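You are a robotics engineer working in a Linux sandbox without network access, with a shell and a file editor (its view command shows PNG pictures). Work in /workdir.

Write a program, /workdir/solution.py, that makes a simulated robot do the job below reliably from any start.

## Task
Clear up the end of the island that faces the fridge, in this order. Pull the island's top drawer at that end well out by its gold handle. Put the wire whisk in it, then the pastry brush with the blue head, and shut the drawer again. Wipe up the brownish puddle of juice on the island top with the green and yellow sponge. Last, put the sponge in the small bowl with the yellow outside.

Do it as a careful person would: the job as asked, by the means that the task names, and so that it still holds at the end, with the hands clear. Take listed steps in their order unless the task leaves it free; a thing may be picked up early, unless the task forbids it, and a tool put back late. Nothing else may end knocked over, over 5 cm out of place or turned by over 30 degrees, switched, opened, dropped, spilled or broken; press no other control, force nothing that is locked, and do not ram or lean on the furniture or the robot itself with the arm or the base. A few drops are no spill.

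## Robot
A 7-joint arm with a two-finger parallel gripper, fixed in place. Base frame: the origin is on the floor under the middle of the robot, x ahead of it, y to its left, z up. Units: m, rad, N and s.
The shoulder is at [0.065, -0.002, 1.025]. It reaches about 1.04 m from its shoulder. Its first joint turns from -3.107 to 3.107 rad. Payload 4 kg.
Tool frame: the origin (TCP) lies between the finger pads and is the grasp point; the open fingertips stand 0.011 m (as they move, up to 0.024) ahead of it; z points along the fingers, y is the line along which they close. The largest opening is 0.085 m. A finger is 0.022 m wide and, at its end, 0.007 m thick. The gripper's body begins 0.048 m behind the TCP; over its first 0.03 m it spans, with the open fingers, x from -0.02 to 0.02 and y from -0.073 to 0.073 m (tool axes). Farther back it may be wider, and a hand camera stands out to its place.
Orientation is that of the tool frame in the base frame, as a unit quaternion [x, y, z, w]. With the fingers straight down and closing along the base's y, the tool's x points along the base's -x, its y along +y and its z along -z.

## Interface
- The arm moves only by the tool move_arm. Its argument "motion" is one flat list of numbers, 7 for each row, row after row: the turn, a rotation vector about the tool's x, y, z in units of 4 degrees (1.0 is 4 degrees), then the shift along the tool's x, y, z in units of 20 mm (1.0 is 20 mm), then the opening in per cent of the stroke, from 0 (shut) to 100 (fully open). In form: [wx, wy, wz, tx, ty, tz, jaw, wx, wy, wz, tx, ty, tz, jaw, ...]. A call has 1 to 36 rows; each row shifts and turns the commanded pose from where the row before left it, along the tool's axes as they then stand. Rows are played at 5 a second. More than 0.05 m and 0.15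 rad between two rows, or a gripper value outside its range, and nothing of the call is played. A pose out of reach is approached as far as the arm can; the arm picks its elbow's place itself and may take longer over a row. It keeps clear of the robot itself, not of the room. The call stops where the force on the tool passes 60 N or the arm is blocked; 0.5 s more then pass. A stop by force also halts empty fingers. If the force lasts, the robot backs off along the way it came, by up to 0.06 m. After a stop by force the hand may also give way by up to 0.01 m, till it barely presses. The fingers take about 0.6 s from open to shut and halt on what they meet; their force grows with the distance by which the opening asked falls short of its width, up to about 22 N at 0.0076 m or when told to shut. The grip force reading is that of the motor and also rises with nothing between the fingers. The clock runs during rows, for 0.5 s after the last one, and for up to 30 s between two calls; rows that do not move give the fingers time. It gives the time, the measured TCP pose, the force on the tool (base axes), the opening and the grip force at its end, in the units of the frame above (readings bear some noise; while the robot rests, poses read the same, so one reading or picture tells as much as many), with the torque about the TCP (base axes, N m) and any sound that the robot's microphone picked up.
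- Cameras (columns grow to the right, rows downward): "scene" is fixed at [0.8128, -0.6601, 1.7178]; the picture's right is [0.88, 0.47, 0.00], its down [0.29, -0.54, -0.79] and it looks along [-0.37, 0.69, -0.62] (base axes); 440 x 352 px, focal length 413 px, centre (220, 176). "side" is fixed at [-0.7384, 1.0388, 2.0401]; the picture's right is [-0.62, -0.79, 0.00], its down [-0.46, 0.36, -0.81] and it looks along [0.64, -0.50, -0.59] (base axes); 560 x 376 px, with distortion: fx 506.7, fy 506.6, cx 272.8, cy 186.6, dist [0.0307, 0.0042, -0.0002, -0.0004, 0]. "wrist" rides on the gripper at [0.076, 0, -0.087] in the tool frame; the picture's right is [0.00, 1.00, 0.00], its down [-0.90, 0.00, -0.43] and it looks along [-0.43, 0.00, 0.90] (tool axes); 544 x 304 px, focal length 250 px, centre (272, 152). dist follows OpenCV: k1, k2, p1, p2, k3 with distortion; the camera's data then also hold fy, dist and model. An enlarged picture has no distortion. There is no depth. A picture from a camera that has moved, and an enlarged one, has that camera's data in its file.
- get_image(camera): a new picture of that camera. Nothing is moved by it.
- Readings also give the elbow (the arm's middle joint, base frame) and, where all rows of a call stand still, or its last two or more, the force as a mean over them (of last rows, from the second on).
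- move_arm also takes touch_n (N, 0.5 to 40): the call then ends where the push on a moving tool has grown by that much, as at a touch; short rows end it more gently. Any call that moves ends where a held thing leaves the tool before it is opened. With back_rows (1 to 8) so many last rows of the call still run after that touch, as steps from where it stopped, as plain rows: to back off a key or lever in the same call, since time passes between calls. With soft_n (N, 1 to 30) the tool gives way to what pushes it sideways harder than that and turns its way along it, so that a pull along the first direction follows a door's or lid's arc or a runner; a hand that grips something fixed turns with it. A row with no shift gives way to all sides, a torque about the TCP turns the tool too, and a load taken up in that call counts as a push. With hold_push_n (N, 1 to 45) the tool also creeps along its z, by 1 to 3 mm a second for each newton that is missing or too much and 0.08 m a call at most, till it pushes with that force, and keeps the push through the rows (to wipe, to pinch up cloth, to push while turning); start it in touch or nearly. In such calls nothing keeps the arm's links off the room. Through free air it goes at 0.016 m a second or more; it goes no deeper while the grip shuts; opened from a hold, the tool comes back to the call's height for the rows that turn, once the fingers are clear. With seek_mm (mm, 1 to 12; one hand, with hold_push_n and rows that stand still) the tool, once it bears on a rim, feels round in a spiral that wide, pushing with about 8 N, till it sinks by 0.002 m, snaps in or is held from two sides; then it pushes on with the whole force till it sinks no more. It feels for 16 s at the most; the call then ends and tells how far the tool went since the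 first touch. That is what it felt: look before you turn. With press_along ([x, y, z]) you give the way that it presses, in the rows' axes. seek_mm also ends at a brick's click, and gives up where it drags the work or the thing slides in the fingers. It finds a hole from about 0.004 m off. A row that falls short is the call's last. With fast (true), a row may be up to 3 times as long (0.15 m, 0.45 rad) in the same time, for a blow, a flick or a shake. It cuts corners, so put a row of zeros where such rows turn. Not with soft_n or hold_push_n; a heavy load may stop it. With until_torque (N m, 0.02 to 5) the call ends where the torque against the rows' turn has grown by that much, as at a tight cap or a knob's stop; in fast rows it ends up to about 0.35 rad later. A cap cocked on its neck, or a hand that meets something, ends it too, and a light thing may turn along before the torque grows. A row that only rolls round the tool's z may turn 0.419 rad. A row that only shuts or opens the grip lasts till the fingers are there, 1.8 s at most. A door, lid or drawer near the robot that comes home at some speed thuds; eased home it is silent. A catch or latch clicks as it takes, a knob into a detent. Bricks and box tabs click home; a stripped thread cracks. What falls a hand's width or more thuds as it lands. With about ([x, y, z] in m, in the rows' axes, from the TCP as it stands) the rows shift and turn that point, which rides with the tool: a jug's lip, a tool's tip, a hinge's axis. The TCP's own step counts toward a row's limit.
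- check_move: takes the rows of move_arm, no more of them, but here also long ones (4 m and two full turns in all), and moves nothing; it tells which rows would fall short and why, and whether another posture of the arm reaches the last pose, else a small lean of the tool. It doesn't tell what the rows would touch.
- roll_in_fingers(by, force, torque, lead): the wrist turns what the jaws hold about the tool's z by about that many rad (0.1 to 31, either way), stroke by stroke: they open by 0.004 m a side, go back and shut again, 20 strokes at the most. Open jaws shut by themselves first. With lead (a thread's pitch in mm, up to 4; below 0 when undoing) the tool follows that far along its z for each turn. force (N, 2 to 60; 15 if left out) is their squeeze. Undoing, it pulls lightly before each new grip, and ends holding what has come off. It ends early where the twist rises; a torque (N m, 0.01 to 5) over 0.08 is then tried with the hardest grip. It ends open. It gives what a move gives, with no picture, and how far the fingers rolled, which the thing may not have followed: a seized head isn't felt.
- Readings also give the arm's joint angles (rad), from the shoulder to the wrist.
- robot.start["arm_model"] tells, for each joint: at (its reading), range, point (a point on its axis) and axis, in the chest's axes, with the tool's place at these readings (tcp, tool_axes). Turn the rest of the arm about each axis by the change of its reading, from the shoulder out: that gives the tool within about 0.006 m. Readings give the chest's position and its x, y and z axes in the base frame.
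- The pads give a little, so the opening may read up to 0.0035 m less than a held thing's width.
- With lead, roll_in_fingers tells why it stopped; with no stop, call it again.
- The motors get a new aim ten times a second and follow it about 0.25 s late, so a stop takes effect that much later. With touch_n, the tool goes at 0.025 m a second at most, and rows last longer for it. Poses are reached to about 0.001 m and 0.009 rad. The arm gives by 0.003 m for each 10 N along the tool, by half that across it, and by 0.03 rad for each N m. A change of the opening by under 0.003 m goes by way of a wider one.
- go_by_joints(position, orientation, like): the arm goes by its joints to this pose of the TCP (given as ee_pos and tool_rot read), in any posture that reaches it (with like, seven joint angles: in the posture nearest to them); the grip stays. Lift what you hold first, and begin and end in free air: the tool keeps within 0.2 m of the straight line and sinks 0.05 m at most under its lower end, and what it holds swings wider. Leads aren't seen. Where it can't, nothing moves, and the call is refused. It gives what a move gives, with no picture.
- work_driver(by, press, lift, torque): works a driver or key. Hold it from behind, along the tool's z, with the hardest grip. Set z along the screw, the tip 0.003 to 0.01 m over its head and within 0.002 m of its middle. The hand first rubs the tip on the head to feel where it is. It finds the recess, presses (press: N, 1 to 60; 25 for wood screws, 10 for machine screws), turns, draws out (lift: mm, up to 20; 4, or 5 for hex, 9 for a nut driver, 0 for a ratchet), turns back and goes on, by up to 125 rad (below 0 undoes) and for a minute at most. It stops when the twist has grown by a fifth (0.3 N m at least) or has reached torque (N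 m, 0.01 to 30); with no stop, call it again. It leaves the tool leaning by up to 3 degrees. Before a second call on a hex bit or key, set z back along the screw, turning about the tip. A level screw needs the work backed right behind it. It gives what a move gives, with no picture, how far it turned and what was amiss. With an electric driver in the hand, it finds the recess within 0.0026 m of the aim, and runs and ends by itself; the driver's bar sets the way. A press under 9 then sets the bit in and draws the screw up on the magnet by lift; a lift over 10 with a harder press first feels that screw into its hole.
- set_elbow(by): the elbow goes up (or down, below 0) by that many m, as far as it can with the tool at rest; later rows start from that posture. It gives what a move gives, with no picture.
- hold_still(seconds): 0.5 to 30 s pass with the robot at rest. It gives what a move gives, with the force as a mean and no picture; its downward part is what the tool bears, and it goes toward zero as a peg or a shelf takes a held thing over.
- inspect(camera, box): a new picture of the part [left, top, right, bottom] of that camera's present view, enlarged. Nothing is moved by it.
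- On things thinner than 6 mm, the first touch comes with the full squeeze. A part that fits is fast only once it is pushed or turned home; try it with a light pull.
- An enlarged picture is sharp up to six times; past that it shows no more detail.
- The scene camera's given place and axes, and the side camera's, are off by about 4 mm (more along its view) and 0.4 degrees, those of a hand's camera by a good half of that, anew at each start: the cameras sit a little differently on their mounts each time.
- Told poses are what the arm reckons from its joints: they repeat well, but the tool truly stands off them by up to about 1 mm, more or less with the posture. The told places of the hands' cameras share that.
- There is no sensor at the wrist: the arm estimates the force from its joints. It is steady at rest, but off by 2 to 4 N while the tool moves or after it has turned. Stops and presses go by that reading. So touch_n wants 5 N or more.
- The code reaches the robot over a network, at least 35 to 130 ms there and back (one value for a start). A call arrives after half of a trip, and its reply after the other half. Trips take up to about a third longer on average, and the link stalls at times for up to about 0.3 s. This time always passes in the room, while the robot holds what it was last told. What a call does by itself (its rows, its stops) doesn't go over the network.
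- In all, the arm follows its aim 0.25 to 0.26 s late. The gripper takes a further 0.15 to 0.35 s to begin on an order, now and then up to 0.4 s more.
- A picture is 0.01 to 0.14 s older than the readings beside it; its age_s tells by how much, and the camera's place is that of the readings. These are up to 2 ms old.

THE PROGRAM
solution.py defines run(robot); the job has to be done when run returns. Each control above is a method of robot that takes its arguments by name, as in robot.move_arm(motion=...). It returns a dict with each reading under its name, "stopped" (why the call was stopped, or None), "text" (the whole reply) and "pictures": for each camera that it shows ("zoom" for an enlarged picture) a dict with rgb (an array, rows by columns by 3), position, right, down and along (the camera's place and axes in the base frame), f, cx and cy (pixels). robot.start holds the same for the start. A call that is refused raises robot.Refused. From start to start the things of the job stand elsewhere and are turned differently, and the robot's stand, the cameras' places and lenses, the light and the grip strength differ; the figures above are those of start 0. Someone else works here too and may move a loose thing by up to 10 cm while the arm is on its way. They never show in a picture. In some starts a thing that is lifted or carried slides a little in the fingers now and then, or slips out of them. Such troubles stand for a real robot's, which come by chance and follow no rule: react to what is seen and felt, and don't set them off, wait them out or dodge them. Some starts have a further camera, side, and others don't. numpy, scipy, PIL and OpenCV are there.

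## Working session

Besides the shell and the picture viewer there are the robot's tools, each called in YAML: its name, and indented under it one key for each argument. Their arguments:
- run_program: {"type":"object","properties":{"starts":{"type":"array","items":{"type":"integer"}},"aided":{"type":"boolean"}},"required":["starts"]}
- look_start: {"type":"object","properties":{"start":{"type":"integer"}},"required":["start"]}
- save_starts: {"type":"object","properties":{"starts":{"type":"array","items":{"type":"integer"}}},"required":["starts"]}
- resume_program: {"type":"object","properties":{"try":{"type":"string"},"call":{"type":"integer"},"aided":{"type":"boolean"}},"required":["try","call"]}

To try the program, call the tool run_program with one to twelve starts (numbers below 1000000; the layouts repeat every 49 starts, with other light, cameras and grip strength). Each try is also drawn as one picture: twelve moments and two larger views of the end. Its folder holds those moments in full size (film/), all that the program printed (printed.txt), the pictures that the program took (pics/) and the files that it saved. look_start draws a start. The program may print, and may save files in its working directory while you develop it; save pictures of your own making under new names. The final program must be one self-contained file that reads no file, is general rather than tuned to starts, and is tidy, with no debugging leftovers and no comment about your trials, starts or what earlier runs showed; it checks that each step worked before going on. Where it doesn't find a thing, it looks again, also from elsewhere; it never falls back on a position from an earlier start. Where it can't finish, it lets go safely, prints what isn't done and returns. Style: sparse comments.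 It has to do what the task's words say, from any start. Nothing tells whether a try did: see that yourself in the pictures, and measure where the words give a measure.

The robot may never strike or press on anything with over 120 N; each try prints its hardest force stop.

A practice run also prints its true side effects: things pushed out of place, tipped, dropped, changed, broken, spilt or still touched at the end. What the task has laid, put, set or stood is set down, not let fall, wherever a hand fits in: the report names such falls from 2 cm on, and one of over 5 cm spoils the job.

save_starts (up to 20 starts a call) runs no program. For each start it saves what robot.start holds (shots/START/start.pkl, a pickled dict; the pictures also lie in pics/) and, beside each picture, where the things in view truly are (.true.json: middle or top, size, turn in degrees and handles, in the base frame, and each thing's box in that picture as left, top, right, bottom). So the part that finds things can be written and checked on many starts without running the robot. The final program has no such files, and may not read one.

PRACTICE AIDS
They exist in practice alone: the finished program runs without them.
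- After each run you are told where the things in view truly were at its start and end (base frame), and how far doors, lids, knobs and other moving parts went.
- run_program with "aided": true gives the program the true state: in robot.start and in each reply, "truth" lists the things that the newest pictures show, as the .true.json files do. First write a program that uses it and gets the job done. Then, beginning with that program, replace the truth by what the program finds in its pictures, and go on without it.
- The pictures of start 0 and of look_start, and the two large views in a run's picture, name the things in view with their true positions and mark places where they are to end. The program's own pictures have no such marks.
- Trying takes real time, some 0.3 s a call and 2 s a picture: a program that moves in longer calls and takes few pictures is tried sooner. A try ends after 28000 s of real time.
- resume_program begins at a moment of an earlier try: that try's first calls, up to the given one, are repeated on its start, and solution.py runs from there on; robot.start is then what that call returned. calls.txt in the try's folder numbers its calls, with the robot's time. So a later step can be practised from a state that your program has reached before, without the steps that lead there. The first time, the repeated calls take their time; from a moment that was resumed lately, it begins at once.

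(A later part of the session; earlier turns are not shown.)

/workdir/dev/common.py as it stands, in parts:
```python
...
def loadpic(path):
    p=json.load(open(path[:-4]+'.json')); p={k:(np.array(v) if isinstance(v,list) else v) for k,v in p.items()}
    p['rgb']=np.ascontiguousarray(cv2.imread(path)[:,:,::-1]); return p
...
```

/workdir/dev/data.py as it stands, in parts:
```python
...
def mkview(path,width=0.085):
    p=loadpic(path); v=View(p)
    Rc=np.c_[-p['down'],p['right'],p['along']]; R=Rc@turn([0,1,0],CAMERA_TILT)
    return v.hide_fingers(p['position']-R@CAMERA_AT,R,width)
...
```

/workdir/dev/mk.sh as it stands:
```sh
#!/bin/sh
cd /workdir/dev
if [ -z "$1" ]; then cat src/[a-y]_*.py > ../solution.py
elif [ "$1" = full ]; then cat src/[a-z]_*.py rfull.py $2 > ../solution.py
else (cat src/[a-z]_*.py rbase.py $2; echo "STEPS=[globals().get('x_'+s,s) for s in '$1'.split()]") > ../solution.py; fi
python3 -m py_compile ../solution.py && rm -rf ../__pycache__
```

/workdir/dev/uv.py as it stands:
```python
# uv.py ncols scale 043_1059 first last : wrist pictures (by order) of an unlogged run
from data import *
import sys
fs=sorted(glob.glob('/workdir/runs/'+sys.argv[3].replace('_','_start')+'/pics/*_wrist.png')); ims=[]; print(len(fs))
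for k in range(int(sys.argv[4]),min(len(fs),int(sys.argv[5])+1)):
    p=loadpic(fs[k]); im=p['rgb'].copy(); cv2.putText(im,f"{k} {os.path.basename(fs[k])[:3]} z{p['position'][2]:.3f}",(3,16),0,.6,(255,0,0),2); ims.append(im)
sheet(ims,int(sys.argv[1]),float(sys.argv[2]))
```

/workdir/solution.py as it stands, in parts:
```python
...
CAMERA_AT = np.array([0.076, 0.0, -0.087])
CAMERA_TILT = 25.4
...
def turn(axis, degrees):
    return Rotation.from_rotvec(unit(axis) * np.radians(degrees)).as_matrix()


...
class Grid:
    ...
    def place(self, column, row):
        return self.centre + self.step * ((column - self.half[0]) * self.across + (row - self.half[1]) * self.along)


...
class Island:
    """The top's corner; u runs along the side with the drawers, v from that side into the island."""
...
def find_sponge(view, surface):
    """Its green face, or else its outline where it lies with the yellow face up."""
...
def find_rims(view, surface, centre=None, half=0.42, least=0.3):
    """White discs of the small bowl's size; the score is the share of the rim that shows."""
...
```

run_program:
  starts: [1111,288,1124,549,162]

```text
start 1111: the program ran to its end; ended at 297 s after 122 calls; force stops 0; side effects: none; picture: runs/064_start1111/film.png
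truly, at the start (base frame, m): left top drawer middle [0.793, 0.062, 0.766], slid to 0.0 (shut 0.0, open 0.46); whisk middle [0.7, 0.46, 0.937], turned 45.0 degrees; pastry brush middle [0.646, 0.106, 0.916], turned 159.0 degrees; sponge middle [0.45, 0.219, 0.926]; cereal bowl middle [0.869, 0.307, 0.944], turned 73.0 degrees
truly, at the end (base frame, m): left top drawer middle [0.793, 0.062, 0.766], slid to 0.0 (shut 0.0, open 0.46); whisk middle [0.672, 0.194, 0.769], turned 135.0 degrees; pastry brush middle [0.657, 0.059, 0.748], turned -45.0 degrees; sponge middle [0.87, 0.307, 0.95]; cereal bowl middle [0.869, 0.307, 0.944], turned 73.0 degrees; lemon middle [1.11, 0.262, 0.938], turned -45.0 degrees; apple middle [0.939, 0.604, 0.955], turned -45.0 degrees; serving bowl middle [0.969, 0.587, 0.96], turned -45.0 degrees; water jug middle [1.145, 0.411, 1.015], turned -105.0 degrees; orange middle [1.007, 0.579, 0.956], turned -6.0 degrees; kitchen scale middle [1.089, 0.071, 0.919], turned -45.0 degrees
truly, parts that move: left top drawer slides from 0 (shut) to 460 (open) mm: 0 at the start, 0 to 297.1 on the way, 0 at the end; kitchen scale tare button slides from 0 (shut) to 2 (open) mm: -0 at the start, -0 to -0 on the way, -0 at the end; left pantry door turns from 0 (shut) to 95 (open) degrees: 0 at the start, 0 to 0 on the way, 0 at the end; right pantry door turns from 0 (shut) to 105 (open) degrees: 0 at the start, 0 to 0 on the way, 0 at the end
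All done.

start 288: the program ran to its end; ended at 274 s after 123 calls; force stops 0; side effects: none; picture: runs/064_start288/film.png
truly, at the start (base frame, m): left top drawer middle [0.518, 0.604, 0.766], slid to 0.0 (shut 0.0, open 0.46); whisk middle [0.17, 0.82, 0.937], turned 90.0 degrees; pastry brush middle [0.342, 0.49, 0.916], turned -67.0 degrees; sponge middle [0.161, 0.593, 0.926]; cereal bowl middle [0.425, 0.885, 0.944], turned -5.0 degrees
truly, at the end (base frame, m): left top drawer middle [0.518, 0.604, 0.766], slid to 0.0 (shut 0.0, open 0.46); whisk middle [0.367, 0.529, 0.769], turned 180.0 degrees; pastry brush middle [0.525, 0.503, 0.748], turned 0.0 degrees; sponge middle [0.426, 0.89, 0.951]; cereal bowl middle [0.425, 0.885, 0.944], turned -4.0 degrees; lemon middle [0.6, 0.97, 0.938], turned 0.0 degrees; serving bowl middle [0.27, 1.1, 0.96], turned 0.0 degrees; apple middle [0.237, 1.091, 0.955], turned 0.0 degrees; water jug middle [0.52, 1.1, 1.015], turned -60.0 degrees; orange middle [0.303, 1.121, 0.956], turned 39.0 degrees; kitchen scale middle [0.72, 0.82, 0.919], turned 0.0 degrees; kitchen scale tare button middle [0.775, 0.734, 0.929], slid to -0.0 (shut 0.0, open 0.002)
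truly, parts that move: left top drawer slides from 0 (shut) to 460 (open) mm: 0 at the start, 0 to 182.5 on the way, 0 at the end; kitchen scale tare button slides from 0 (shut) to 2 (open) mm: -0 at the start, -0 to -0 on the way, -0 at the end; left pantry door turns from 0 (shut) to 95 (open) degrees: 0 at the start, 0 to 0 on the way, 0 at the end; right pantry door turns from 0 (shut) to 105 (open) degrees: 0 at the start, 0 to 0 on the way, 0 at the end; dial turns from 0 (shut) to 355 (open) degrees: 0 at the start, 0 to 0 on the way, 0 at the end
All done.

start 1124: the program ran to its end; ended at 330 s after 141 calls; force stops 0; side effects: none; picture: runs/064_start1124/film.png
truly, at the start (base frame, m): left top drawer middle [0.368, 0.654, 0.766], slid to 0.0 (shut 0.0, open 0.46); whisk middle [0.02, 0.87, 0.937], turned 90.0 degrees; pastry brush middle [0.066, 0.506, 0.916], turned -133.0 degrees; sponge middle [0.055, 0.675, 0.926]; cereal bowl middle [0.276, 0.879, 0.944], turned 49.0 degrees
truly, at the end (base frame, m): left top drawer middle [0.368, 0.654, 0.766], slid to 0.0 (shut 0.0, open 0.46); whisk middle [0.183, 0.604, 0.769], turned 180.0 degrees; pastry brush middle [0.34, 0.58, 0.748], turned 0.0 degrees; sponge middle [0.278, 0.883, 0.951]; cereal bowl middle [0.276, 0.878, 0.944], turned 48.0 degrees; lemon middle [0.45, 1.02, 0.938], turned 0.0 degrees; kitchen scale middle [0.57, 0.87, 0.919], turned 0.0 degrees; kitchen scale tare button middle [0.625, 0.784, 0.929], slid to -0.0 (shut 0.0, open 0.002)
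truly, parts that move: left top drawer slides from 0 (shut) to 460 (open) mm: 0 at the start, 0 to 232.5 on the way, 0 at the end; kitchen scale tare button slides from 0 (shut) to 2 (open) mm: -0 at the start, -0 to -0 on the way, -0 at the end; right pantry door turns from 0 (shut) to 105 (open) degrees: 0 at the start, 0 to 0 on the way, 0 at the end; left pantry door turns from 0 (shut) to 95 (open) degrees: 0 at the start, 0 to 0 on the way, 0 at the end; dial turns from 0 (shut) to 355 (open) degrees: 0 at the start, 0 to 0 on the way, 0 at the end
All done.

start 549: the program ran to its end; ended at 368 s after 149 calls; force stops 0; side effects: none; picture: runs/064_start549/film.png
truly, at the start (base frame, m): left top drawer middle [0.368, 0.554, 0.766], slid to 0.0 (shut 0.0, open 0.46); whisk middle [0.003, 0.696, 0.937], turned 74.0 degrees; pastry brush middle [0.149, 0.457, 0.916], turned -178.0 degrees; sponge middle [0.025, 0.386, 0.926]; cereal bowl middle [0.18, 0.785, 0.944], turned -107.0 degrees
truly, at the end (base frame, m): left top drawer middle [0.368, 0.554, 0.766], slid to 0.0 (shut 0.0, open 0.46); whisk middle [0.252, 0.534, 0.769], turned 84.0 degrees; pastry brush middle [0.383, 0.491, 0.748], turned 101.0 degrees; sponge middle [0.179, 0.786, 0.95]; cereal bowl middle [0.18, 0.785, 0.944], turned -107.0 degrees; apple middle [0.087, 1.041, 0.955], turned 0.0 degrees; serving bowl middle [0.12, 1.05, 0.96], turned 0.0 degrees; lemon middle [0.45, 0.92, 0.938], turned 0.0 degrees; orange middle [0.153, 1.071, 0.956], turned 39.0 degrees; water jug middle [0.37, 1.05, 1.015], turned -60.0 degrees
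truly, parts that move: left top drawer slides from 0 (shut) to 460 (open) mm: 0 at the start, 0 to 132.5 on the way, 0 at the end; right pantry door turns from 0 (shut) to 105 (open) degrees: 0 at the start, 0 to 0 on the way, 0 at the end; left pantry door turns from 0 (shut) to 95 (open) degrees: 0 at the start, 0 to 0 on the way, 0 at the end; kitchen scale tare button slides from 0 (shut) to 2 (open) mm: -0 at the start, -0 to -0 on the way, -0 at the end
All done.

start 162: the program ran to its end; ended at 311 s after 135 calls; force stops 0; side effects: none; picture: runs/064_start162/film.png
truly, at the start (base frame, m): left top drawer middle [0.418, 0.604, 0.766], slid to 0.0 (shut 0.0, open 0.46); whisk middle [0.07, 0.82, 0.937], turned 90.0 degrees; pastry brush middle [0.309, 0.501, 0.916], turned -27.0 degrees; sponge middle [0.033, 0.529, 0.926]; cereal bowl middle [0.276, 0.841, 0.944], turned -89.0 degrees
truly, at the end (base frame, m): left top drawer middle [0.418, 0.604, 0.766], slid to 0.0 (shut 0.0, open 0.46); whisk middle [0.268, 0.53, 0.769], turned 180.0 degrees; pastry brush middle [0.426, 0.507, 0.748], turned 0.0 degrees; sponge middle [0.278, 0.849, 0.952]; cereal bowl middle [0.276, 0.841, 0.944], turned -89.0 degrees; lemon middle [0.5, 0.97, 0.938], turned 0.0 degrees; apple middle [0.137, 1.091, 0.955], turned 0.0 degrees; serving bowl middle [0.17, 1.1, 0.96], turned 0.0 degrees; kitchen scale middle [0.62, 0.82, 0.919], turned 0.0 degrees
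truly, parts that move: left top drawer slides from 0 (shut) to 460 (open) mm: 0 at the start, 0 to 182.5 on the way, 0 at the end; kitchen scale tare button slides from 0 (shut) to 2 (open) mm: -0 at the start, -0 to -0 on the way, -0 at the end; left pantry door turns from 0 (shut) to 95 (open) degrees: 0 at the start, 0 to 0 on the way, 0 at the end; right pantry door turns from 0 (shut) to 105 (open) degrees: 0 at the start, 0 to 0 on the way, 0 at the end
All done.
```

run_program:
  starts: [1217,1218,1219,1220,1221,1222,1223,1224,1225,1226,1227,1228]

```text
start 1217: the program ran to its end; ended at 336 s after 153 calls; force stops 0; side effects: none; picture: runs/065_start1217/film.png
truly, at the start (base frame, m): left top drawer middle [0.654, -0.268, 0.766], slid to 0.0 (shut 0.0, open 0.46); whisk middle [0.87, 0.08, 0.937], turned 0.0 degrees; pastry brush middle [0.523, 0.058, 0.916], turned -56.0 degrees; sponge middle [0.804, -0.017, 0.926]; cereal bowl middle [0.874, -0.224, 0.944], turned 112.0 degrees
truly, at the end (base frame, m): left top drawer middle [0.654, -0.268, 0.766], slid to 0.0 (shut 0.0, open 0.46); whisk middle [0.652, -0.112, 0.769], turned 89.0 degrees; pastry brush middle [0.558, -0.235, 0.748], turned 90.0 degrees; sponge middle [0.875, -0.226, 0.95]; cereal bowl middle [0.874, -0.224, 0.944], turned 112.0 degrees; lemon middle [1.02, -0.35, 0.938], turned -90.0 degrees; kitchen scale middle [0.87, -0.47, 0.919], turned -90.0 degrees; kitchen scale tare button middle [0.784, -0.525, 0.929], slid to -0.0 (shut 0.0, open 0.002); water jug middle [1.15, -0.27, 1.015], turned -150.0 degrees
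truly, parts that move: left top drawer slides from 0 (shut) to 460 (open) mm: 0 at the start, 0 to 285.5 on the way, 0 at the end; kitchen scale tare button slides from 0 (shut) to 2 (open) mm: -0 at the start, -0 to -0 on the way, -0 at the end; right pantry door turns from 0 (shut) to 105 (open) degrees: 0 at the start, 0 to 0 on the way, 0 at the end; left pantry door turns from 0 (shut) to 95 (open) degrees: 0 at the start, 0 to 0 on the way, 0 at the end; dial turns from 0 (shut) to 355 (open) degrees: 0 at the start, 0 to 0 on the way, 0 at the end
All done.

start 1218: the program ran to its end; ended at 319 s after 145 calls; force stops 0; side effects: none; picture: runs/065_start1218/film.png
truly, at the start (base frame, m): left top drawer middle [0.718, 0.554, 0.766], slid to 0.0 (shut 0.0, open 0.46); whisk middle [0.37, 0.77, 0.937], turned 90.0 degrees; pastry brush middle [0.66, 0.436, 0.916], turned 31.0 degrees; sponge middle [0.376, 0.551, 0.926]; cereal bowl middle [0.623, 0.793, 0.944], turned 81.0 degrees
truly, at the end (base frame, m): left top drawer middle [0.718, 0.554, 0.766], slid to 0.0001 (shut 0.0, open 0.46); whisk middle [0.587, 0.668, 0.769], turned -1.0 degrees; pastry brush middle [0.513, 0.456, 0.748], turned 1.0 degrees; sponge middle [0.63, 0.802, 0.953]; cereal bowl middle [0.623, 0.793, 0.944], turned 81.0 degrees; lemon middle [0.8, 0.92, 0.938], turned 0.0 degrees; apple middle [0.437, 1.041, 0.955], turned 0.0 degrees; serving bowl middle [0.47, 1.05, 0.96], turned 0.0 degrees; orange middle [0.503, 1.071, 0.956], turned 39.0 degrees; water jug middle [0.72, 1.05, 1.015], turned -60.0 degrees; kitchen scale middle [0.92, 0.77, 0.919], turned 0.0 degrees
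truly, parts that move: left top drawer slides from 0 (shut) to 460 (open) mm: 0 at the start, 0 to 397.4 on the way, 0.1 at the end; left pantry door turns from 0 (shut) to 95 (open) degrees: 0 at the start, 0 to 0 on the way, 0 at the end; right pantry door turns from 0 (shut) to 105 (open) degrees: 0 at the start, 0 to 0 on the way, 0 at the end; dial turns from 0 (shut) to 355 (open) degrees: 0 at the start, 0 to 0 on the way, 0 at the end
Trying again: the arm finds no way there.
All done.

start 1219: the program ran to its end; ended at 315 s after 151 calls; force stops 0; side effects: none; picture: runs/065_start1219/film.png
truly, at the start (base frame, m): left top drawer middle [0.518, 0.604, 0.766], slid to 0.0 (shut 0.0, open 0.46); whisk middle [0.17, 0.82, 0.937], turned 90.0 degrees; pastry brush middle [0.342, 0.49, 0.916], turned -67.0 degrees; sponge middle [0.161, 0.593, 0.926]; cereal bowl middle [0.425, 0.885, 0.944], turned -5.0 degrees
truly, at the end (base frame, m): left top drawer middle [0.518, 0.604, 0.766], slid to 0.0 (shut 0.0, open 0.46); whisk middle [0.33, 0.531, 0.769], turned 179.0 degrees; pastry brush middle [0.525, 0.506, 0.748], turned 0.0 degrees; sponge middle [0.426, 0.888, 0.951]; cereal bowl middle [0.425, 0.885, 0.944], turned -5.0 degrees; lemon middle [0.6, 0.97, 0.938], turned 0.0 degrees; serving bowl middle [0.27, 1.1, 0.96], turned 0.0 degrees; apple middle [0.237, 1.091, 0.955], turned 0.0 degrees; water jug middle [0.52, 1.1, 1.015], turned -60.0 degrees; kitchen scale middle [0.72, 0.82, 0.919], turned 0.0 degrees; orange middle [0.303, 1.121, 0.956], turned 39.0 degrees; kitchen scale tare button middle [0.775, 0.734, 0.929], slid to -0.0 (shut 0.0, open 0.002)
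truly, parts that move: left top drawer slides from 0 (shut) to 460 (open) mm: 0 at the start, 0 to 182.5 on the way, 0 at the end; kitchen scale tare button slides from 0 (shut) to 2 (open) mm: -0 at the start, -0 to -0 on the way, -0 at the end; right pantry door turns from 0 (shut) to 105 (open) degrees: 0 at the start, 0 to 0 on the way, 0 at the end; left pantry door turns from 0 (shut) to 95 (open) degrees: 0 at the start, 0 to 0 on the way, 0 at the end; dial turns from 0 (shut) to 355 (open) degrees: 0 at the start, 0 to 0 on the way, 0 at the end
All done.

start 1220: the program ran to its end; ended at 297 s after 136 calls; force stops 0; side effects: none; picture: runs/065_start1220/film.png
truly, at the start (base frame, m): left top drawer middle [0.468, 0.654, 0.766], slid to 0.0 (shut 0.0, open 0.46); whisk middle [0.12, 0.87, 0.937], turned 90.0 degrees; pastry brush middle [0.319, 0.506, 0.916], turned -105.0 degrees; sponge middle [0.083, 0.657, 0.926]; cereal bowl middle [0.25, 0.924, 0.944], turned -3.0 degrees
truly, at the end (base frame, m): left top drawer middle [0.468, 0.654, 0.766], slid to 0.0 (shut 0.0, open 0.46); whisk middle [0.316, 0.605, 0.769], turned -180.0 degrees; pastry brush middle [0.438, 0.58, 0.748], turned 0.0 degrees; sponge middle [0.251, 0.932, 0.953]; cereal bowl middle [0.25, 0.924, 0.944], turned -3.0 degrees; apple middle [0.187, 1.141, 0.955], turned 0.0 degrees; serving bowl middle [0.22, 1.15, 0.96], turned 0.0 degrees; orange middle [0.253, 1.171, 0.956], turned 39.0 degrees; lemon middle [0.55, 1.02, 0.938], turned 0.0 degrees
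truly, parts that move: left top drawer slides from 0 (shut) to 460 (open) mm: 0 at the start, 0 to 232.5 on the way, 0 at the end; left pantry door turns from 0 (shut) to 95 (open) degrees: 0 at the start, 0 to 0 on the way, 0 at the end; right pantry door turns from 0 (shut) to 105 (open) degrees: 0 at the start, 0 to 0 on the way, 0 at the end
All done.

start 1221: the program ran to its end; ended at 172 s after 83 calls; force stops 0; side effects: none; picture: runs/065_start1221/film.png
truly, at the start (base frame, m): left top drawer middle [0.318, 0.504, 0.766], slid to 0.0 (shut 0.0, open 0.46); whisk middle [-0.009, 0.655, 0.937], turned -179.0 degrees; pastry brush middle [0.176, 0.345, 0.916], turned -3.0 degrees; sponge middle [0.257, 0.451, 0.926]; cereal bowl middle [0.281, 0.729, 0.944], turned -93.0 degrees
truly, at the end (base frame, m): left top drawer middle [0.318, 0.504, 0.766], slid to 0.0 (shut 0.0, open 0.46); whisk middle [-0.009, 0.655, 0.937], turned -179.0 degrees; pastry brush middle [0.176, 0.345, 0.916], turned -3.0 degrees; sponge middle [0.279, 0.73, 0.95]; cereal bowl middle [0.281, 0.729, 0.944], turned -93.0 degrees; lemon middle [0.4, 0.87, 0.938], turned 0.0 degrees; kitchen scale middle [0.52, 0.72, 0.919], turned 0.0 degrees; kitchen scale tare button middle [0.575, 0.634, 0.929], slid to -0.0 (shut 0.0, open 0.002); water jug middle [0.32, 1.0, 1.015], turned -60.0 degrees; serving bowl middle [0.07, 1.0, 0.96], turned 0.0 degrees
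truly, parts that move: left top drawer slides from 0 (shut) to 460 (open) mm: 0 at the start, 0 to 82.5 on the way, 0 at the end; kitchen scale tare button slides from 0 (shut) to 2 (open) mm: -0 at the start, -0 to -0 on the way, -0 at the end; right pantry door turns from 0 (shut) to 105 (open) degrees: 0 at the start, 0 to 0 on the way, 0 at the end; left pantry door turns from 0 (shut) to 95 (open) degrees: 0 at the start, 0 to 0 on the way, 0 at the end; dial turns from 0 (shut) to 355 (open) degrees: 0 at the start, 0 to 0 on the way, 0 at the end; blender speed dial turns from 0 (shut) to 120 (open) degrees: 0 at the start, 0 to 0 on the way, 0 at the end
Not done: pulling the drawer well out and putting the whisk and the brush in (it meets the robot's pedestal after 0.08 m, too little for the hand)

start 1222: the program ran to its end; ended at 330 s after 152 calls; force stops 0; side effects: small bowl was pushed out of place; picture: runs/065_start1222/film.png
truly, at the start (base frame, m): left top drawer middle [0.368, 0.654, 0.766], slid to 0.0 (shut 0.0, open 0.46); whisk middle [0.02, 0.87, 0.937], turned 90.0 degrees; pastry brush middle [0.066, 0.506, 0.916], turned -133.0 degrees; sponge middle [0.055, 0.675, 0.926]; cereal bowl middle [0.276, 0.879, 0.944], turned 49.0 degrees
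truly, at the end (base frame, m): left top drawer middle [0.368, 0.654, 0.766], slid to 0.0 (shut 0.0, open 0.46); whisk middle [0.252, 0.612, 0.769], turned -178.0 degrees; pastry brush middle [0.333, 0.578, 0.748], turned -180.0 degrees; sponge middle [0.303, 0.957, 0.951]; cereal bowl middle [0.303, 0.951, 0.944], turned 72.0 degrees; lemon middle [0.45, 1.02, 0.938], turned 0.0 degrees; kitchen scale middle [0.57, 0.87, 0.919], turned 0.0 degrees; water jug middle [0.37, 1.15, 1.015], turned -60.0 degrees; serving bowl middle [0.12, 1.15, 0.96], turned 0.0 degrees; kitchen scale tare button middle [0.625, 0.784, 0.929], slid to -0.0 (shut 0.0, open 0.002); apple middle [0.087, 1.141, 0.955], turned 0.0 degrees; orange middle [0.153, 1.171, 0.956], turned 39.0 degrees
truly, parts that move: left top drawer slides from 0 (shut) to 460 (open) mm: 0 at the start, 0 to 232.5 on the way, 0 at the end; kitchen scale tare button slides from 0 (shut) to 2 (open) mm: -0 at the start, -0 to -0 on the way, -0 at the end; right pantry door turns from 0 (shut) to 105 (open) degrees: 0 at the start, 0 to 0 on the way, 0 at the end; left pantry door turns from 0 (shut) to 95 (open) degrees: 0 at the start, 0 to 0 on the way, 0 at the end; dial turns from 0 (shut) to 355 (open) degrees: 0 at the start, 0 to 0 on the way, 0 at the end
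Trying again: the sponge slipped out.
All done.

start 1223: the program ran to its end; ended at 305 s after 144 calls; force stops 0; side effects: none; picture: runs/065_start1223/film.png
truly, at the start (base frame, m): left top drawer middle [0.722, 0.132, 0.766], slid to 0.0 (shut 0.0, open 0.46); whisk middle [0.629, 0.53, 0.937], turned 45.0 degrees; pastry brush middle [0.493, 0.217, 0.916], turned 150.0 degrees; sponge middle [0.463, 0.388, 0.926]; cereal bowl middle [0.785, 0.414, 0.944], turned 111.0 degrees
truly, at the end (base frame, m): left top drawer middle [0.722, 0.132, 0.766], slid to 0.0 (shut 0.0, open 0.46); whisk middle [0.586, 0.157, 0.767], turned 138.0 degrees; pastry brush middle [0.663, 0.06, 0.748], turned -43.0 degrees; sponge middle [0.788, 0.416, 0.951]; cereal bowl middle [0.785, 0.414, 0.944], turned 111.0 degrees; apple middle [0.868, 0.675, 0.955], turned -45.0 degrees; serving bowl middle [0.898, 0.658, 0.96], turned -45.0 degrees; lemon middle [1.039, 0.332, 0.938], turned -45.0 degrees; orange middle [0.936, 0.65, 0.956], turned -6.0 degrees; water jug middle [1.075, 0.481, 1.015], turned -105.0 degrees; kitchen scale middle [1.018, 0.141, 0.919], turned -45.0 degrees
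truly, parts that move: left top drawer slides from 0 (shut) to 460 (open) mm: 0 at the start, 0 to 197.1 on the way, 0 at the end; kitchen scale tare button slides from 0 (shut) to 2 (open) mm: -0 at the start, -0 to -0 on the way, -0 at the end; right pantry door turns from 0 (shut) to 105 (open) degrees: 0 at the start, 0 to 0 on the way, 0 at the end; left pantry door turns from 0 (shut) to 95 (open) degrees: 0 at the start, 0 to 0 on the way, 0 at the end
All done.

start 1224: the program ran to its end; ended at 333 s after 149 calls; force stops 0; side effects: none; picture: runs/065_start1224/film.png
truly, at the start (base frame, m): left top drawer middle [0.568, 0.554, 0.766], slid to 0.0 (shut 0.0, open 0.46); whisk middle [0.185, 0.751, 0.937], turned -77.0 degrees; pastry brush middle [0.355, 0.413, 0.916], turned 88.0 degrees; sponge middle [0.194, 0.4, 0.926]; cereal bowl middle [0.478, 0.775, 0.944], turned 82.0 degrees
truly, at the end (base frame, m): left top drawer middle [0.568, 0.554, 0.766], slid to 0.0002 (shut 0.0, open 0.46); whisk middle [0.399, 0.668, 0.769], turned -1.0 degrees; pastry brush middle [0.469, 0.458, 0.748], turned 1.0 degrees; sponge middle [0.482, 0.778, 0.951]; cereal bowl middle [0.478, 0.775, 0.944], turned 82.0 degrees; lemon middle [0.65, 0.92, 0.938], turned 0.0 degrees; kitchen scale middle [0.77, 0.77, 0.919], turned 0.0 degrees; apple middle [0.287, 1.041, 0.955], turned 0.0 degrees; serving bowl middle [0.32, 1.05, 0.96], turned 0.0 degrees
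truly, parts that move: left top drawer slides from 0 (shut) to 460 (open) mm: 0 at the start, 0 to 398.7 on the way, 0.2 at the end; kitchen scale tare button slides from 0 (shut) to 2 (open) mm: -0 at the start, -0 to -0 on the way, -0 at the end; right pantry door turns from 0 (shut) to 105 (open) degrees: 0 at the start, 0 to 0 on the way, 0 at the end; left pantry door turns from 0 (shut) to 95 (open) degrees: 0 at the start, 0 to 0 on the way, 0 at the end; dial turns from 0 (shut) to 355 (open) degrees: 0 at the start, 0 to 0 on the way, 0 at the end
All done.

start 1225: the program ran to its end; ended at 174 s after 86 calls; force stops 0; side effects: none; picture: runs/065_start1225/film.png
truly, at the start (base frame, m): left top drawer middle [0.581, 0.132, 0.766], slid to 0.0 (shut 0.0, open 0.46); whisk middle [0.462, 0.533, 0.937], turned -112.0 degrees; pastry brush middle [0.235, 0.259, 0.916], turned -33.0 degrees; sponge middle [0.342, 0.342, 0.926]; cereal bowl middle [0.697, 0.376, 0.944], turned 57.0 degrees
truly, at the end (base frame, m): left top drawer middle [0.581, 0.132, 0.766], slid to 0.0 (shut 0.0, open 0.46); whisk middle [0.462, 0.533, 0.937], turned -112.0 degrees; pastry brush middle [0.235, 0.259, 0.916], turned -33.0 degrees; sponge middle [0.696, 0.377, 0.95]; cereal bowl middle [0.697, 0.376, 0.944], turned 57.0 degrees; lemon middle [0.898, 0.333, 0.938], turned -45.0 degrees; water jug middle [0.933, 0.481, 1.015], turned -105.0 degrees; kitchen scale middle [0.877, 0.142, 0.919], turned -45.0 degrees; serving bowl middle [0.756, 0.658, 0.96], turned -45.0 degrees; apple middle [0.726, 0.675, 0.955], turned -45.0 degrees; orange middle [0.795, 0.65, 0.956], turned -6.0 degrees; kitchen scale tare button middle [0.855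, 0.042, 0.929], slid to -0.0 (shut 0.0, open 0.002)
truly, parts that move: left top drawer slides from 0 (shut) to 460 (open) mm: 0 at the start, 0 to 31.7 on the way, 0 at the end; kitchen scale tare button slides from 0 (shut) to 2 (open) mm: -0 at the start, -0 to -0 on the way, -0 at the end; right pantry door turns from 0 (shut) to 105 (open) degrees: 0 at the start, 0 to 0 on the way, 0 at the end; left pantry door turns from 0 (shut) to 95 (open) degrees: 0 at the start, 0 to 0 on the way, 0 at the end; dial turns from 0 (shut) to 355 (open) degrees: 0 at the start, 0 to 0 on the way, 0 at the end
Not done: pulling the drawer well out and putting the whisk and the brush in (it meets the robot's pedestal after 0.03 m, too little for the hand)

start 1226: the program ran to its end; ended at 167 s after 81 calls; force stops 0; side effects: none; picture: runs/065_start1226/film.png
truly, at the start (base frame, m): left top drawer middle [0.418, 0.504, 0.766], slid to 0.0 (shut 0.0, open 0.46); whisk middle [0.082, 0.695, 0.937], turned -55.0 degrees; pastry brush middle [0.257, 0.393, 0.916], turned 114.0 degrees; sponge middle [0.057, 0.497, 0.926]; cereal bowl middle [0.304, 0.761, 0.944], turned -31.0 degrees
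truly, at the end (base frame, m): left top drawer middle [0.418, 0.504, 0.766], slid to 0.0 (shut 0.0, open 0.46); whisk middle [0.082, 0.695, 0.937], turned -55.0 degrees; pastry brush middle [0.257, 0.393, 0.916], turned 114.0 degrees; sponge middle [0.306, 0.762, 0.951]; cereal bowl middle [0.304, 0.761, 0.944], turned -31.0 degrees; lemon middle [0.5, 0.87, 0.938], turned 0.0 degrees; water jug middle [0.42, 1.0, 1.015], turned -60.0 degrees; serving bowl middle [0.17, 1.0, 0.96], turned 0.0 degrees; apple middle [0.137, 0.991, 0.955], turned 0.0 degrees; orange middle [0.203, 1.021, 0.956], turned 39.0 degrees; kitchen scale middle [0.62, 0.72, 0.919], turned 0.0 degrees
truly, parts that move: left top drawer slides from 0 (shut) to 460 (open) mm: 0 at the start, 0 to 82.5 on the way, 0 at the end; kitchen scale tare button slides from 0 (shut) to 2 (open) mm: -0 at the start, -0 to -0 on the way, -0 at the end; left pantry door turns from 0 (shut) to 95 (open) degrees: 0 at the start, 0 to 0 on the way, 0 at the end; right pantry door turns from 0 (shut) to 105 (open) degrees: 0 at the start, 0 to 0 on the way, 0 at the end; dial turns from 0 (shut) to 355 (open) degrees: 0 at the start, 0 to 0 on the way, 0 at the end
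Not done: pulling the drawer well out and putting the whisk and the brush in (it meets the robot's pedestal after 0.08 m, too little for the hand)

start 1227: the program ran to its end; ended at 273 s after 119 calls; force stops 0; side effects: none; picture: runs/065_start1227/film.png
truly, at the start (base frame, m): left top drawer middle [0.468, 0.554, 0.766], slid to 0.0 (shut 0.0, open 0.46); whisk middle [0.136, 0.741, 0.937], turned 71.0 degrees; pastry brush middle [0.291, 0.414, 0.916], turned 92.0 degrees; sponge middle [0.154, 0.508, 0.926]; cereal bowl middle [0.392, 0.76, 0.944], turned -173.0 degrees
truly, at the end (base frame, m): left top drawer middle [0.468, 0.554, 0.766], slid to 0.0 (shut 0.0, open 0.46); whisk middle [0.357, 0.528, 0.769], turned 87.0 degrees; pastry brush middle [0.326, 0.481, 0.76], turned 108.0 degrees; sponge middle [0.396, 0.763, 0.951]; cereal bowl middle [0.392, 0.76, 0.944], turned -173.0 degrees; lemon middle [0.55, 0.92, 0.938], turned 0.0 degrees; kitchen scale middle [0.67, 0.77, 0.919], turned 0.0 degrees; water jug middle [0.47, 1.05, 1.015], turned -60.0 degrees; kitchen scale tare button middle [0.725, 0.684, 0.929], slid to -0.0 (shut 0.0, open 0.002); serving bowl middle [0.22, 1.05, 0.96], turned 0.0 degrees; apple middle [0.187, 1.041, 0.955], turned 0.0 degrees
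truly, parts that move: left top drawer slides from 0 (shut) to 460 (open) mm: 0 at the start, 0 to 132.5 on the way, 0 at the end; kitchen scale tare button slides from 0 (shut) to 2 (open) mm: -0 at the start, -0 to -0 on the way, -0 at the end; right pantry door turns from 0 (shut) to 105 (open) degrees: 0 at the start, 0 to 0 on the way, 0 at the end; left pantry door turns from 0 (shut) to 95 (open) degrees: 0 at the start, 0 to 0 on the way, 0 at the end; dial turns from 0 (shut) to 355 (open) degrees: 0 at the start, 0 to 0 on the way, 0 at the end
All done.

start 1228: the program ran to its end; ended at 185 s after 90 calls; force stops 0; side effects: none; picture: runs/065_start1228/film.png
truly, at the start (base frame, m): left top drawer middle [0.581, 0.132, 0.766], slid to 0.0 (shut 0.0, open 0.46); whisk middle [0.476, 0.521, 0.937], turned -120.0 degrees; pastry brush middle [0.254, 0.248, 0.916], turned -69.0 degrees; sponge middle [0.357, 0.326, 0.926]; cereal bowl middle [0.641, 0.422, 0.944], turned -16.0 degrees
truly, at the end (base frame, m): left top drawer middle [0.581, 0.132, 0.766], slid to 0.0 (shut 0.0, open 0.46); whisk middle [0.476, 0.521, 0.937], turned -120.0 degrees; pastry brush middle [0.254, 0.248, 0.916], turned -69.0 degrees; sponge middle [0.641, 0.424, 0.95]; cereal bowl middle [0.641, 0.422, 0.944], turned -16.0 degrees; serving bowl middle [0.756, 0.658, 0.96], turned -45.0 degrees; apple middle [0.726, 0.675, 0.955], turned -45.0 degrees; orange middle [0.795, 0.65, 0.956], turned -6.0 degrees; lemon middle [0.898, 0.333, 0.938], turned -45.0 degrees; water jug middle [0.933, 0.481, 1.015], turned -105.0 degrees; kitchen scale middle [0.877, 0.142, 0.919], turned -45.0 degrees
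truly, parts that move: left top drawer slides from 0 (shut) to 460 (open) mm: 0 at the start, 0 to 31.6 on the way, 0 at the end; kitchen scale tare button slides from 0 (shut) to 2 (open) mm: -0 at the start, -0 to -0 on the way, -0 at the end; right pantry door turns from 0 (shut) to 105 (open) degrees: 0 at the start, 0 to 0 on the way, 0 at the end; left pantry door turns from 0 (shut) to 95 (open) degrees: 0 at the start, 0 to 0 on the way, 0 at the end; dial turns from 0 (shut) to 355 (open) degrees: 0 at the start, 0 to 0 on the way, 0 at the end
Not done: pulling the drawer well out and putting the whisk and the brush in (it meets the robot's pedestal after 0.03 m, too little for the hand)
```

```bash
cd /workdir/dev; tail -52 ../runs/065_start1222/calls.txt | tr '\n' ';'; echo; n=$(ls ../runs/065_start1222/pics/*_wrist.png | wc -l); python3 uv.py 4 0.7 065_1222 $((n-14)) $n
```

```text
101 237.8 s move_arm;102 240.7 s move_arm;103 242.1 s move_arm;104 243.1 s move_arm;105 246.6 s move_arm;106 247.7 s go_by_joints;107 249.9 s move_arm;108 251.7 s go_by_joints;109 254.8 s move_arm;110 254.9 s get_image;111 257.3 s move_arm;112 259.4 s go_by_joints;113 259.5 s get_image;114 265.7 s move_arm;115 267.8 s go_by_joints;116 267.9 s get_image;117 269.0 s move_arm;118 271.2 s move_arm;119 271.3 s get_image;120 273.3 s move_arm;121 274.3 s move_arm;122 277.2 s move_arm;123 283.8 s move_arm;124 286.4 s move_arm;125 286.5 s get_image;126 289.2 s move_arm;127 289.3 s get_image;128 292.1 s move_arm;129 292.2 s get_image;130 295.1 s move_arm;131 297.4 s move_arm;132 297.5 s get_image;133 299.1 s move_arm;134 300.5 s go_by_joints;135 300.6 s get_image;136 303.9 s move_arm;137 304.0 s get_image;138 305.1 s move_arm;139 307.2 s move_arm;140 307.3 s get_image;141 310.3 s move_arm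;142 311.3 s move_arm;143 314.8 s move_arm;144 314.9 s get_image;145 318.7 s move_arm;146 322.0 s move_arm;147 322.1 s get_image;148 324.2 s move_arm;149 325.8 s move_arm;150 327.9 s move_arm;151 329.9 s move_arm;152 329.9 s get_image;
31
```

View /workdir/dev/v.png

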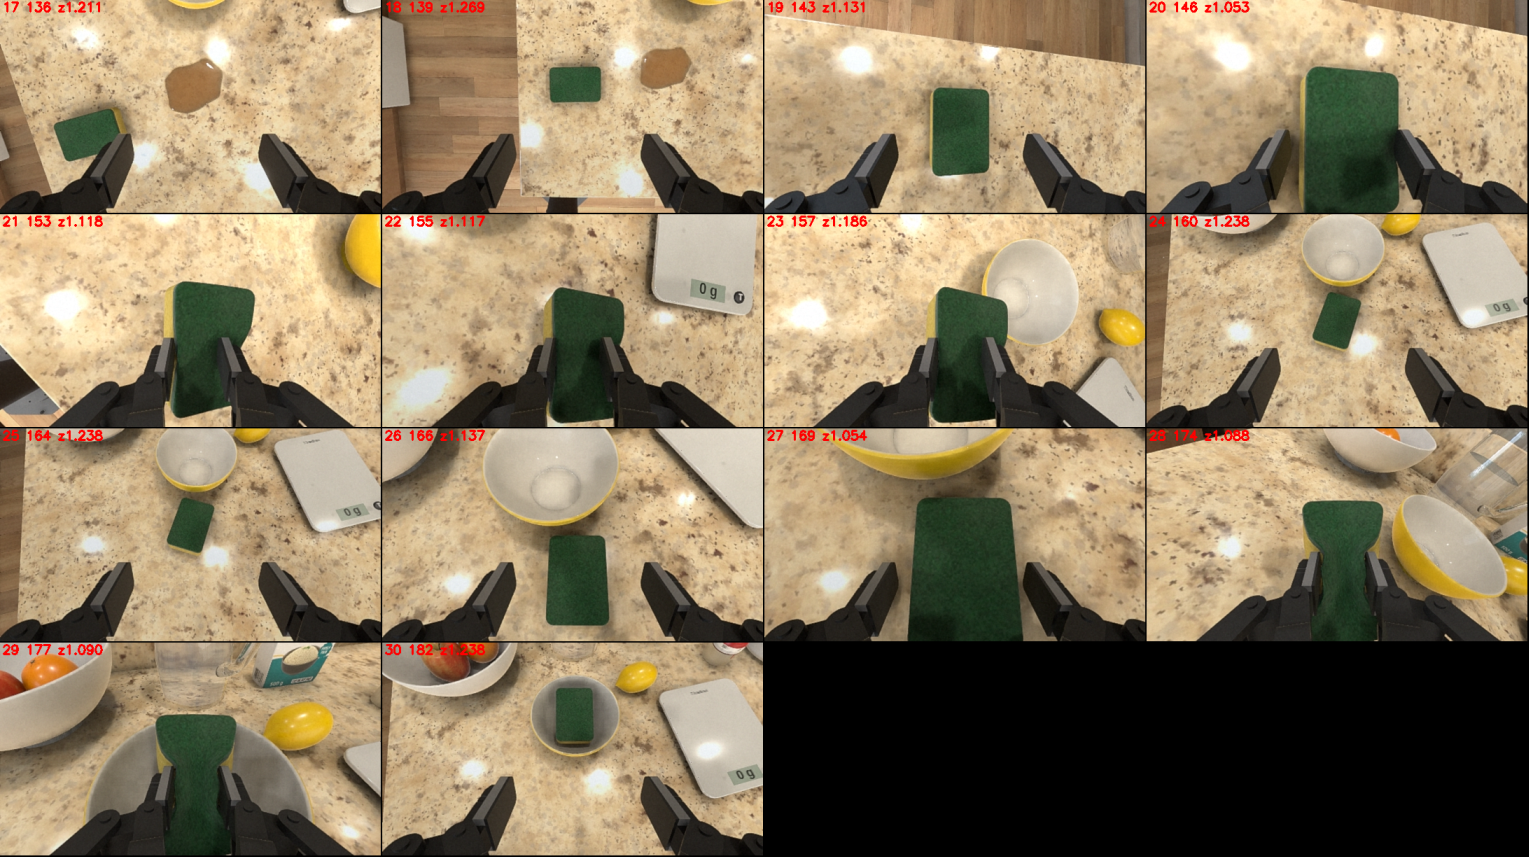

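```bash
cd /workdir/dev; cp -r src src_v8; cp ../solution.py final_v8.py; cat > x15.py <<'E'
from data import *
d='/workdir/runs/065_start1222/pics/'
isl=Island(np.array([-0.062,0.428,0.91]),np.array([1.,0,0])); b=np.array([0.276,0.879,0.91])
fs=sorted(glob.glob(d+'*_wrist.png'))
for k in range(17,31):
    v=mkview(fs[k],0.03); p=loadpic(fs[k]); Rc=np.c_[-p['down'],p['right'],p['along']]; R=Rc@turn([0,1,0],CAMERA_TILT)
    s=find_sponge(v,isl)
    print(k,'tcp',p['position']-R@CAMERA_AT,'z',R[:,2],'y',R[:,1],[r.place[:2] for r in find_rims(v,isl,b,0.2)], s and s.place[:2])
E
python3 x15.py; ./mk.sh full; grep -n "def follow" -A42 ../solution.py | head -70
```

```text
17 tcp [0.22  0.668 1.104] z [ 0.079  0.321 -0.944] y [ 0.972 -0.236  0.001] [] [0.057 0.674]
18 tcp [0.055 0.628 1.162] z [-0.006  0.326 -0.945] y [ 1.     0.01  -0.003] [] [0.059 0.676]
19 tcp [0.063 0.651 1.022] z [-0.473  0.194 -0.859] y [-0.032  0.971  0.237] [] None
20 tcp [0.063 0.669 0.944] z [-0.471  0.199 -0.859] y [-0.029  0.97   0.241] [] None
21 tcp [0.205 0.555 1.009] z [-0.235  0.459 -0.856] y [0.602 0.76  0.243] [] None
22 tcp [0.375 0.685 1.008] z [ 0.159  0.479 -0.863] y [0.964 0.114 0.241] [] None
23 tcp [0.25  0.726 1.077] z [-0.228  0.46  -0.858] y [0.612 0.753 0.242] [array([0.28 , 0.887])] None
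24 tcp [0.244 0.739 1.122] z [ 0.162  0.664 -0.73 ] y [ 0.972 -0.234  0.002] [array([0.308, 0.953])] [0.268 0.829]
25 tcp [0.239 0.722 1.122] z [ 0.166  0.662 -0.731] y [ 0.97  -0.241  0.002] [array([0.308, 0.953])] [0.268 0.829]
26 tcp [0.257 0.822 1.022] z [ 0.346  0.577 -0.74 ] y [ 0.856 -0.516 -0.002] [array([0.306, 0.949])] None
27 tcp [0.256 0.822 0.938] z [ 0.346  0.564 -0.75 ] y [ 0.856 -0.518  0.005] [] None
28 tcp [0.206 0.801 0.989] z [-0.258  0.878 -0.403] y [0.839 0.411 0.358] [array([0.312, 0.957])] None
29 tcp [0.298 0.936 0.985] z [ 0.222  0.885 -0.41 ] y [ 0.97  -0.244 -0.003] [array([0.31 , 0.955])] None
30 tcp [0.266 0.811 1.123] z [ 0.174  0.664 -0.727] y [ 0.969 -0.248  0.004] [array([0.308, 0.953])] None
227:    def follow(self, way, step=0.035, swing=0.13, **options):
228-        """Go through the poses; tells whether the last one was reached."""
229-        rows = self.rows(way, step, swing)
230-        return all(self.note(self.robot.move_arm(motion=rows[k:k + 36].ravel().tolist(), **options))
231-                   for k in range(0, len(rows), 36))
232-
233-    def move(self, p, rot=None, **options):
234-        return self.follow([(p, self.rot if rot is None else rot)], **options)
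235-
236-    def grip(self, opening):
237-        self.opening = float(np.clip(opening, 0, STROKE))
238-        self.note(self.robot.move_arm(motion=[0, 0, 0, 0, 0, 0, 100 * (self.opening / STROKE)] * 2))
239-
240-    def rank(self, ways, costs, boxes, seeds=10, stay=False):
241-        """Rate equally long ways of poses; gives (cost, index, first posture) of those that can be gone, best first."""
242-        chain = self.chain
243-        if not ways:
244-            return []
245-        seeds = 1 if stay else seeds
246-        index = np.repeat(np.arange(len(ways)), seeds)
247-        places = np.array([[pose[0] for pose in way] for way in ways])
248-        turns = np.array([[pose[1] for pose in way] for way in ways])
249-        q = self.random.normal([0, 0.6, 0, 1.3, 0, 1.0, 0], [0.4, 0.3, 0.6, 0.3, 0.9, 0.4, 1.7], (len(index), 7))
250-        toward = places[index, 0] - chain.shoulder
251-        q[:, 0] += np.arctan2(toward[:, 1], toward[:, 0])
252-        q[::seeds] = self.q
253-        q = np.clip(q, chain.low, chain.high)
254-        first, margin, room = None, np.full(len(q), 1.0), np.full(len(q), 1.0)
255-        for k in range(places.shape[1]):
256-            q, miss = chain.solve(q, places[index, k], turns[index, k], 5 if k else 25)
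257-            first = q if first is None else first
258-            margin, room = np.minimum(margin, chain.margin(q)), np.minimum(room, chain.room(q, boxes))
259-            keep = (miss < 0.002) & (margin > 0.03) & (room > 0)
260-            q, first, index, margin, room = q[keep], first[keep], index[keep], margin[keep], room[keep]
261-            if not len(q):
262-                return []
263-        total = (np.array(costs)[index] + 12 * np.maximum(0, 0.5 - margin) ** 2 + 40 * np.maximum(0, 0.05 - room)
264-                 + 0.1 * np.linalg.norm(first - self.q, axis=1) + 0.2 * np.abs(first[:, 2]) + 0.5 * (first[:, 5] < 0))
265-        best = {}
266-        for k in np.argsort(total):
267-            best.setdefault(index[k], (total[k], index[k], first[k]))
268-        return list(best.values())
269-
--
1131:    def follow_bowl(self, view):
1132-        """Tells whether the view shows the bowl near its last place."""
1133-        rim = None if self.bowl is None else next(find_rims(view, self.island, self.bowl, 0.2), None)
1134-        if rim:
1135-            self.bowl = rim.place
1136-        return bool(rim)
1137-
1138-    def locate(self, thing):
1139-        """Where the thing lies now, from a picture that has it well in the middle."""
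1140-        sight = self.sighted.pop(thing, None)
1141-        for _ in range(3):
1142-            near = sight and sight.place + sight.axis * thing.middle
1143-            sight = self.search(lambda view: self.spot(thing, view), near)
1144-            if sight is None:
1145-                return None
1146-            self.sighted[thing] = sight
1147-            if near is not None and np.linalg.norm(sight.place + sight.axis * thing.middle - near) < 0.06:
1148-                break
1149-        return sight
1150-
1151-    def find_bowl(self, view):
1152-        return next((rim.place for rim in find_rims(view, self.island)
1153-                     if rim.score > 0.5 and yellow_outside([view, *self.views], rim.place) > 0.008), None)
1154-
1155-    def survey(self):
1156-        """Find the island and the things on it."""
```

run_program:
  starts: [1222]
  aided: true

```text
start 1222: the program ran to its end; ended at 390 s after 158 calls; force stops 0; side effects: small bowl was pushed out of place; picture: runs/066_start1222/film.png
truly, at the start (base frame, m): left top drawer middle [0.368, 0.654, 0.766], slid to 0.0 (shut 0.0, open 0.46); whisk middle [0.02, 0.87, 0.937], turned 90.0 degrees; pastry brush middle [0.066, 0.506, 0.916], turned -133.0 degrees; sponge middle [0.055, 0.675, 0.926]; cereal bowl middle [0.276, 0.879, 0.944], turned 49.0 degrees
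truly, at the end (base frame, m): left top drawer middle [0.368, 0.654, 0.766], slid to 0.0 (shut 0.0, open 0.46); whisk middle [0.25, 0.611, 0.769], turned -176.0 degrees; pastry brush middle [0.34, 0.579, 0.748], turned 0.0 degrees; sponge middle [0.383, 0.923, 0.951]; cereal bowl middle [0.383, 0.922, 0.944], turned 25.0 degrees; lemon middle [0.45, 1.02, 0.938], turned 0.0 degrees; kitchen scale middle [0.57, 0.87, 0.919], turned 0.0 degrees; kitchen scale tare button middle [0.625, 0.784, 0.929], slid to -0.0 (shut 0.0, open 0.002); water jug middle [0.37, 1.15, 1.015], turned -60.0 degrees
truly, parts that move: left top drawer slides from 0 (shut) to 460 (open) mm: 0 at the start, 0 to 232.5 on the way, 0 at the end; kitchen scale tare button slides from 0 (shut) to 2 (open) mm: -0 at the start, -0 to -0 on the way, -0 at the end; right pantry door turns from 0 (shut) to 105 (open) degrees: 0 at the start, 0 to 0 on the way, 0 at the end; left pantry door turns from 0 (shut) to 95 (open) degrees: 0 at the start, 0 to 0 on the way, 0 at the end; dial turns from 0 (shut) to 355 (open) degrees: 0 at the start, 0 to 0 on the way, 0 at the end
26 23 22 24 11 18 Trying again: the sponge is not seen in the bowl.
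34 All done.
```

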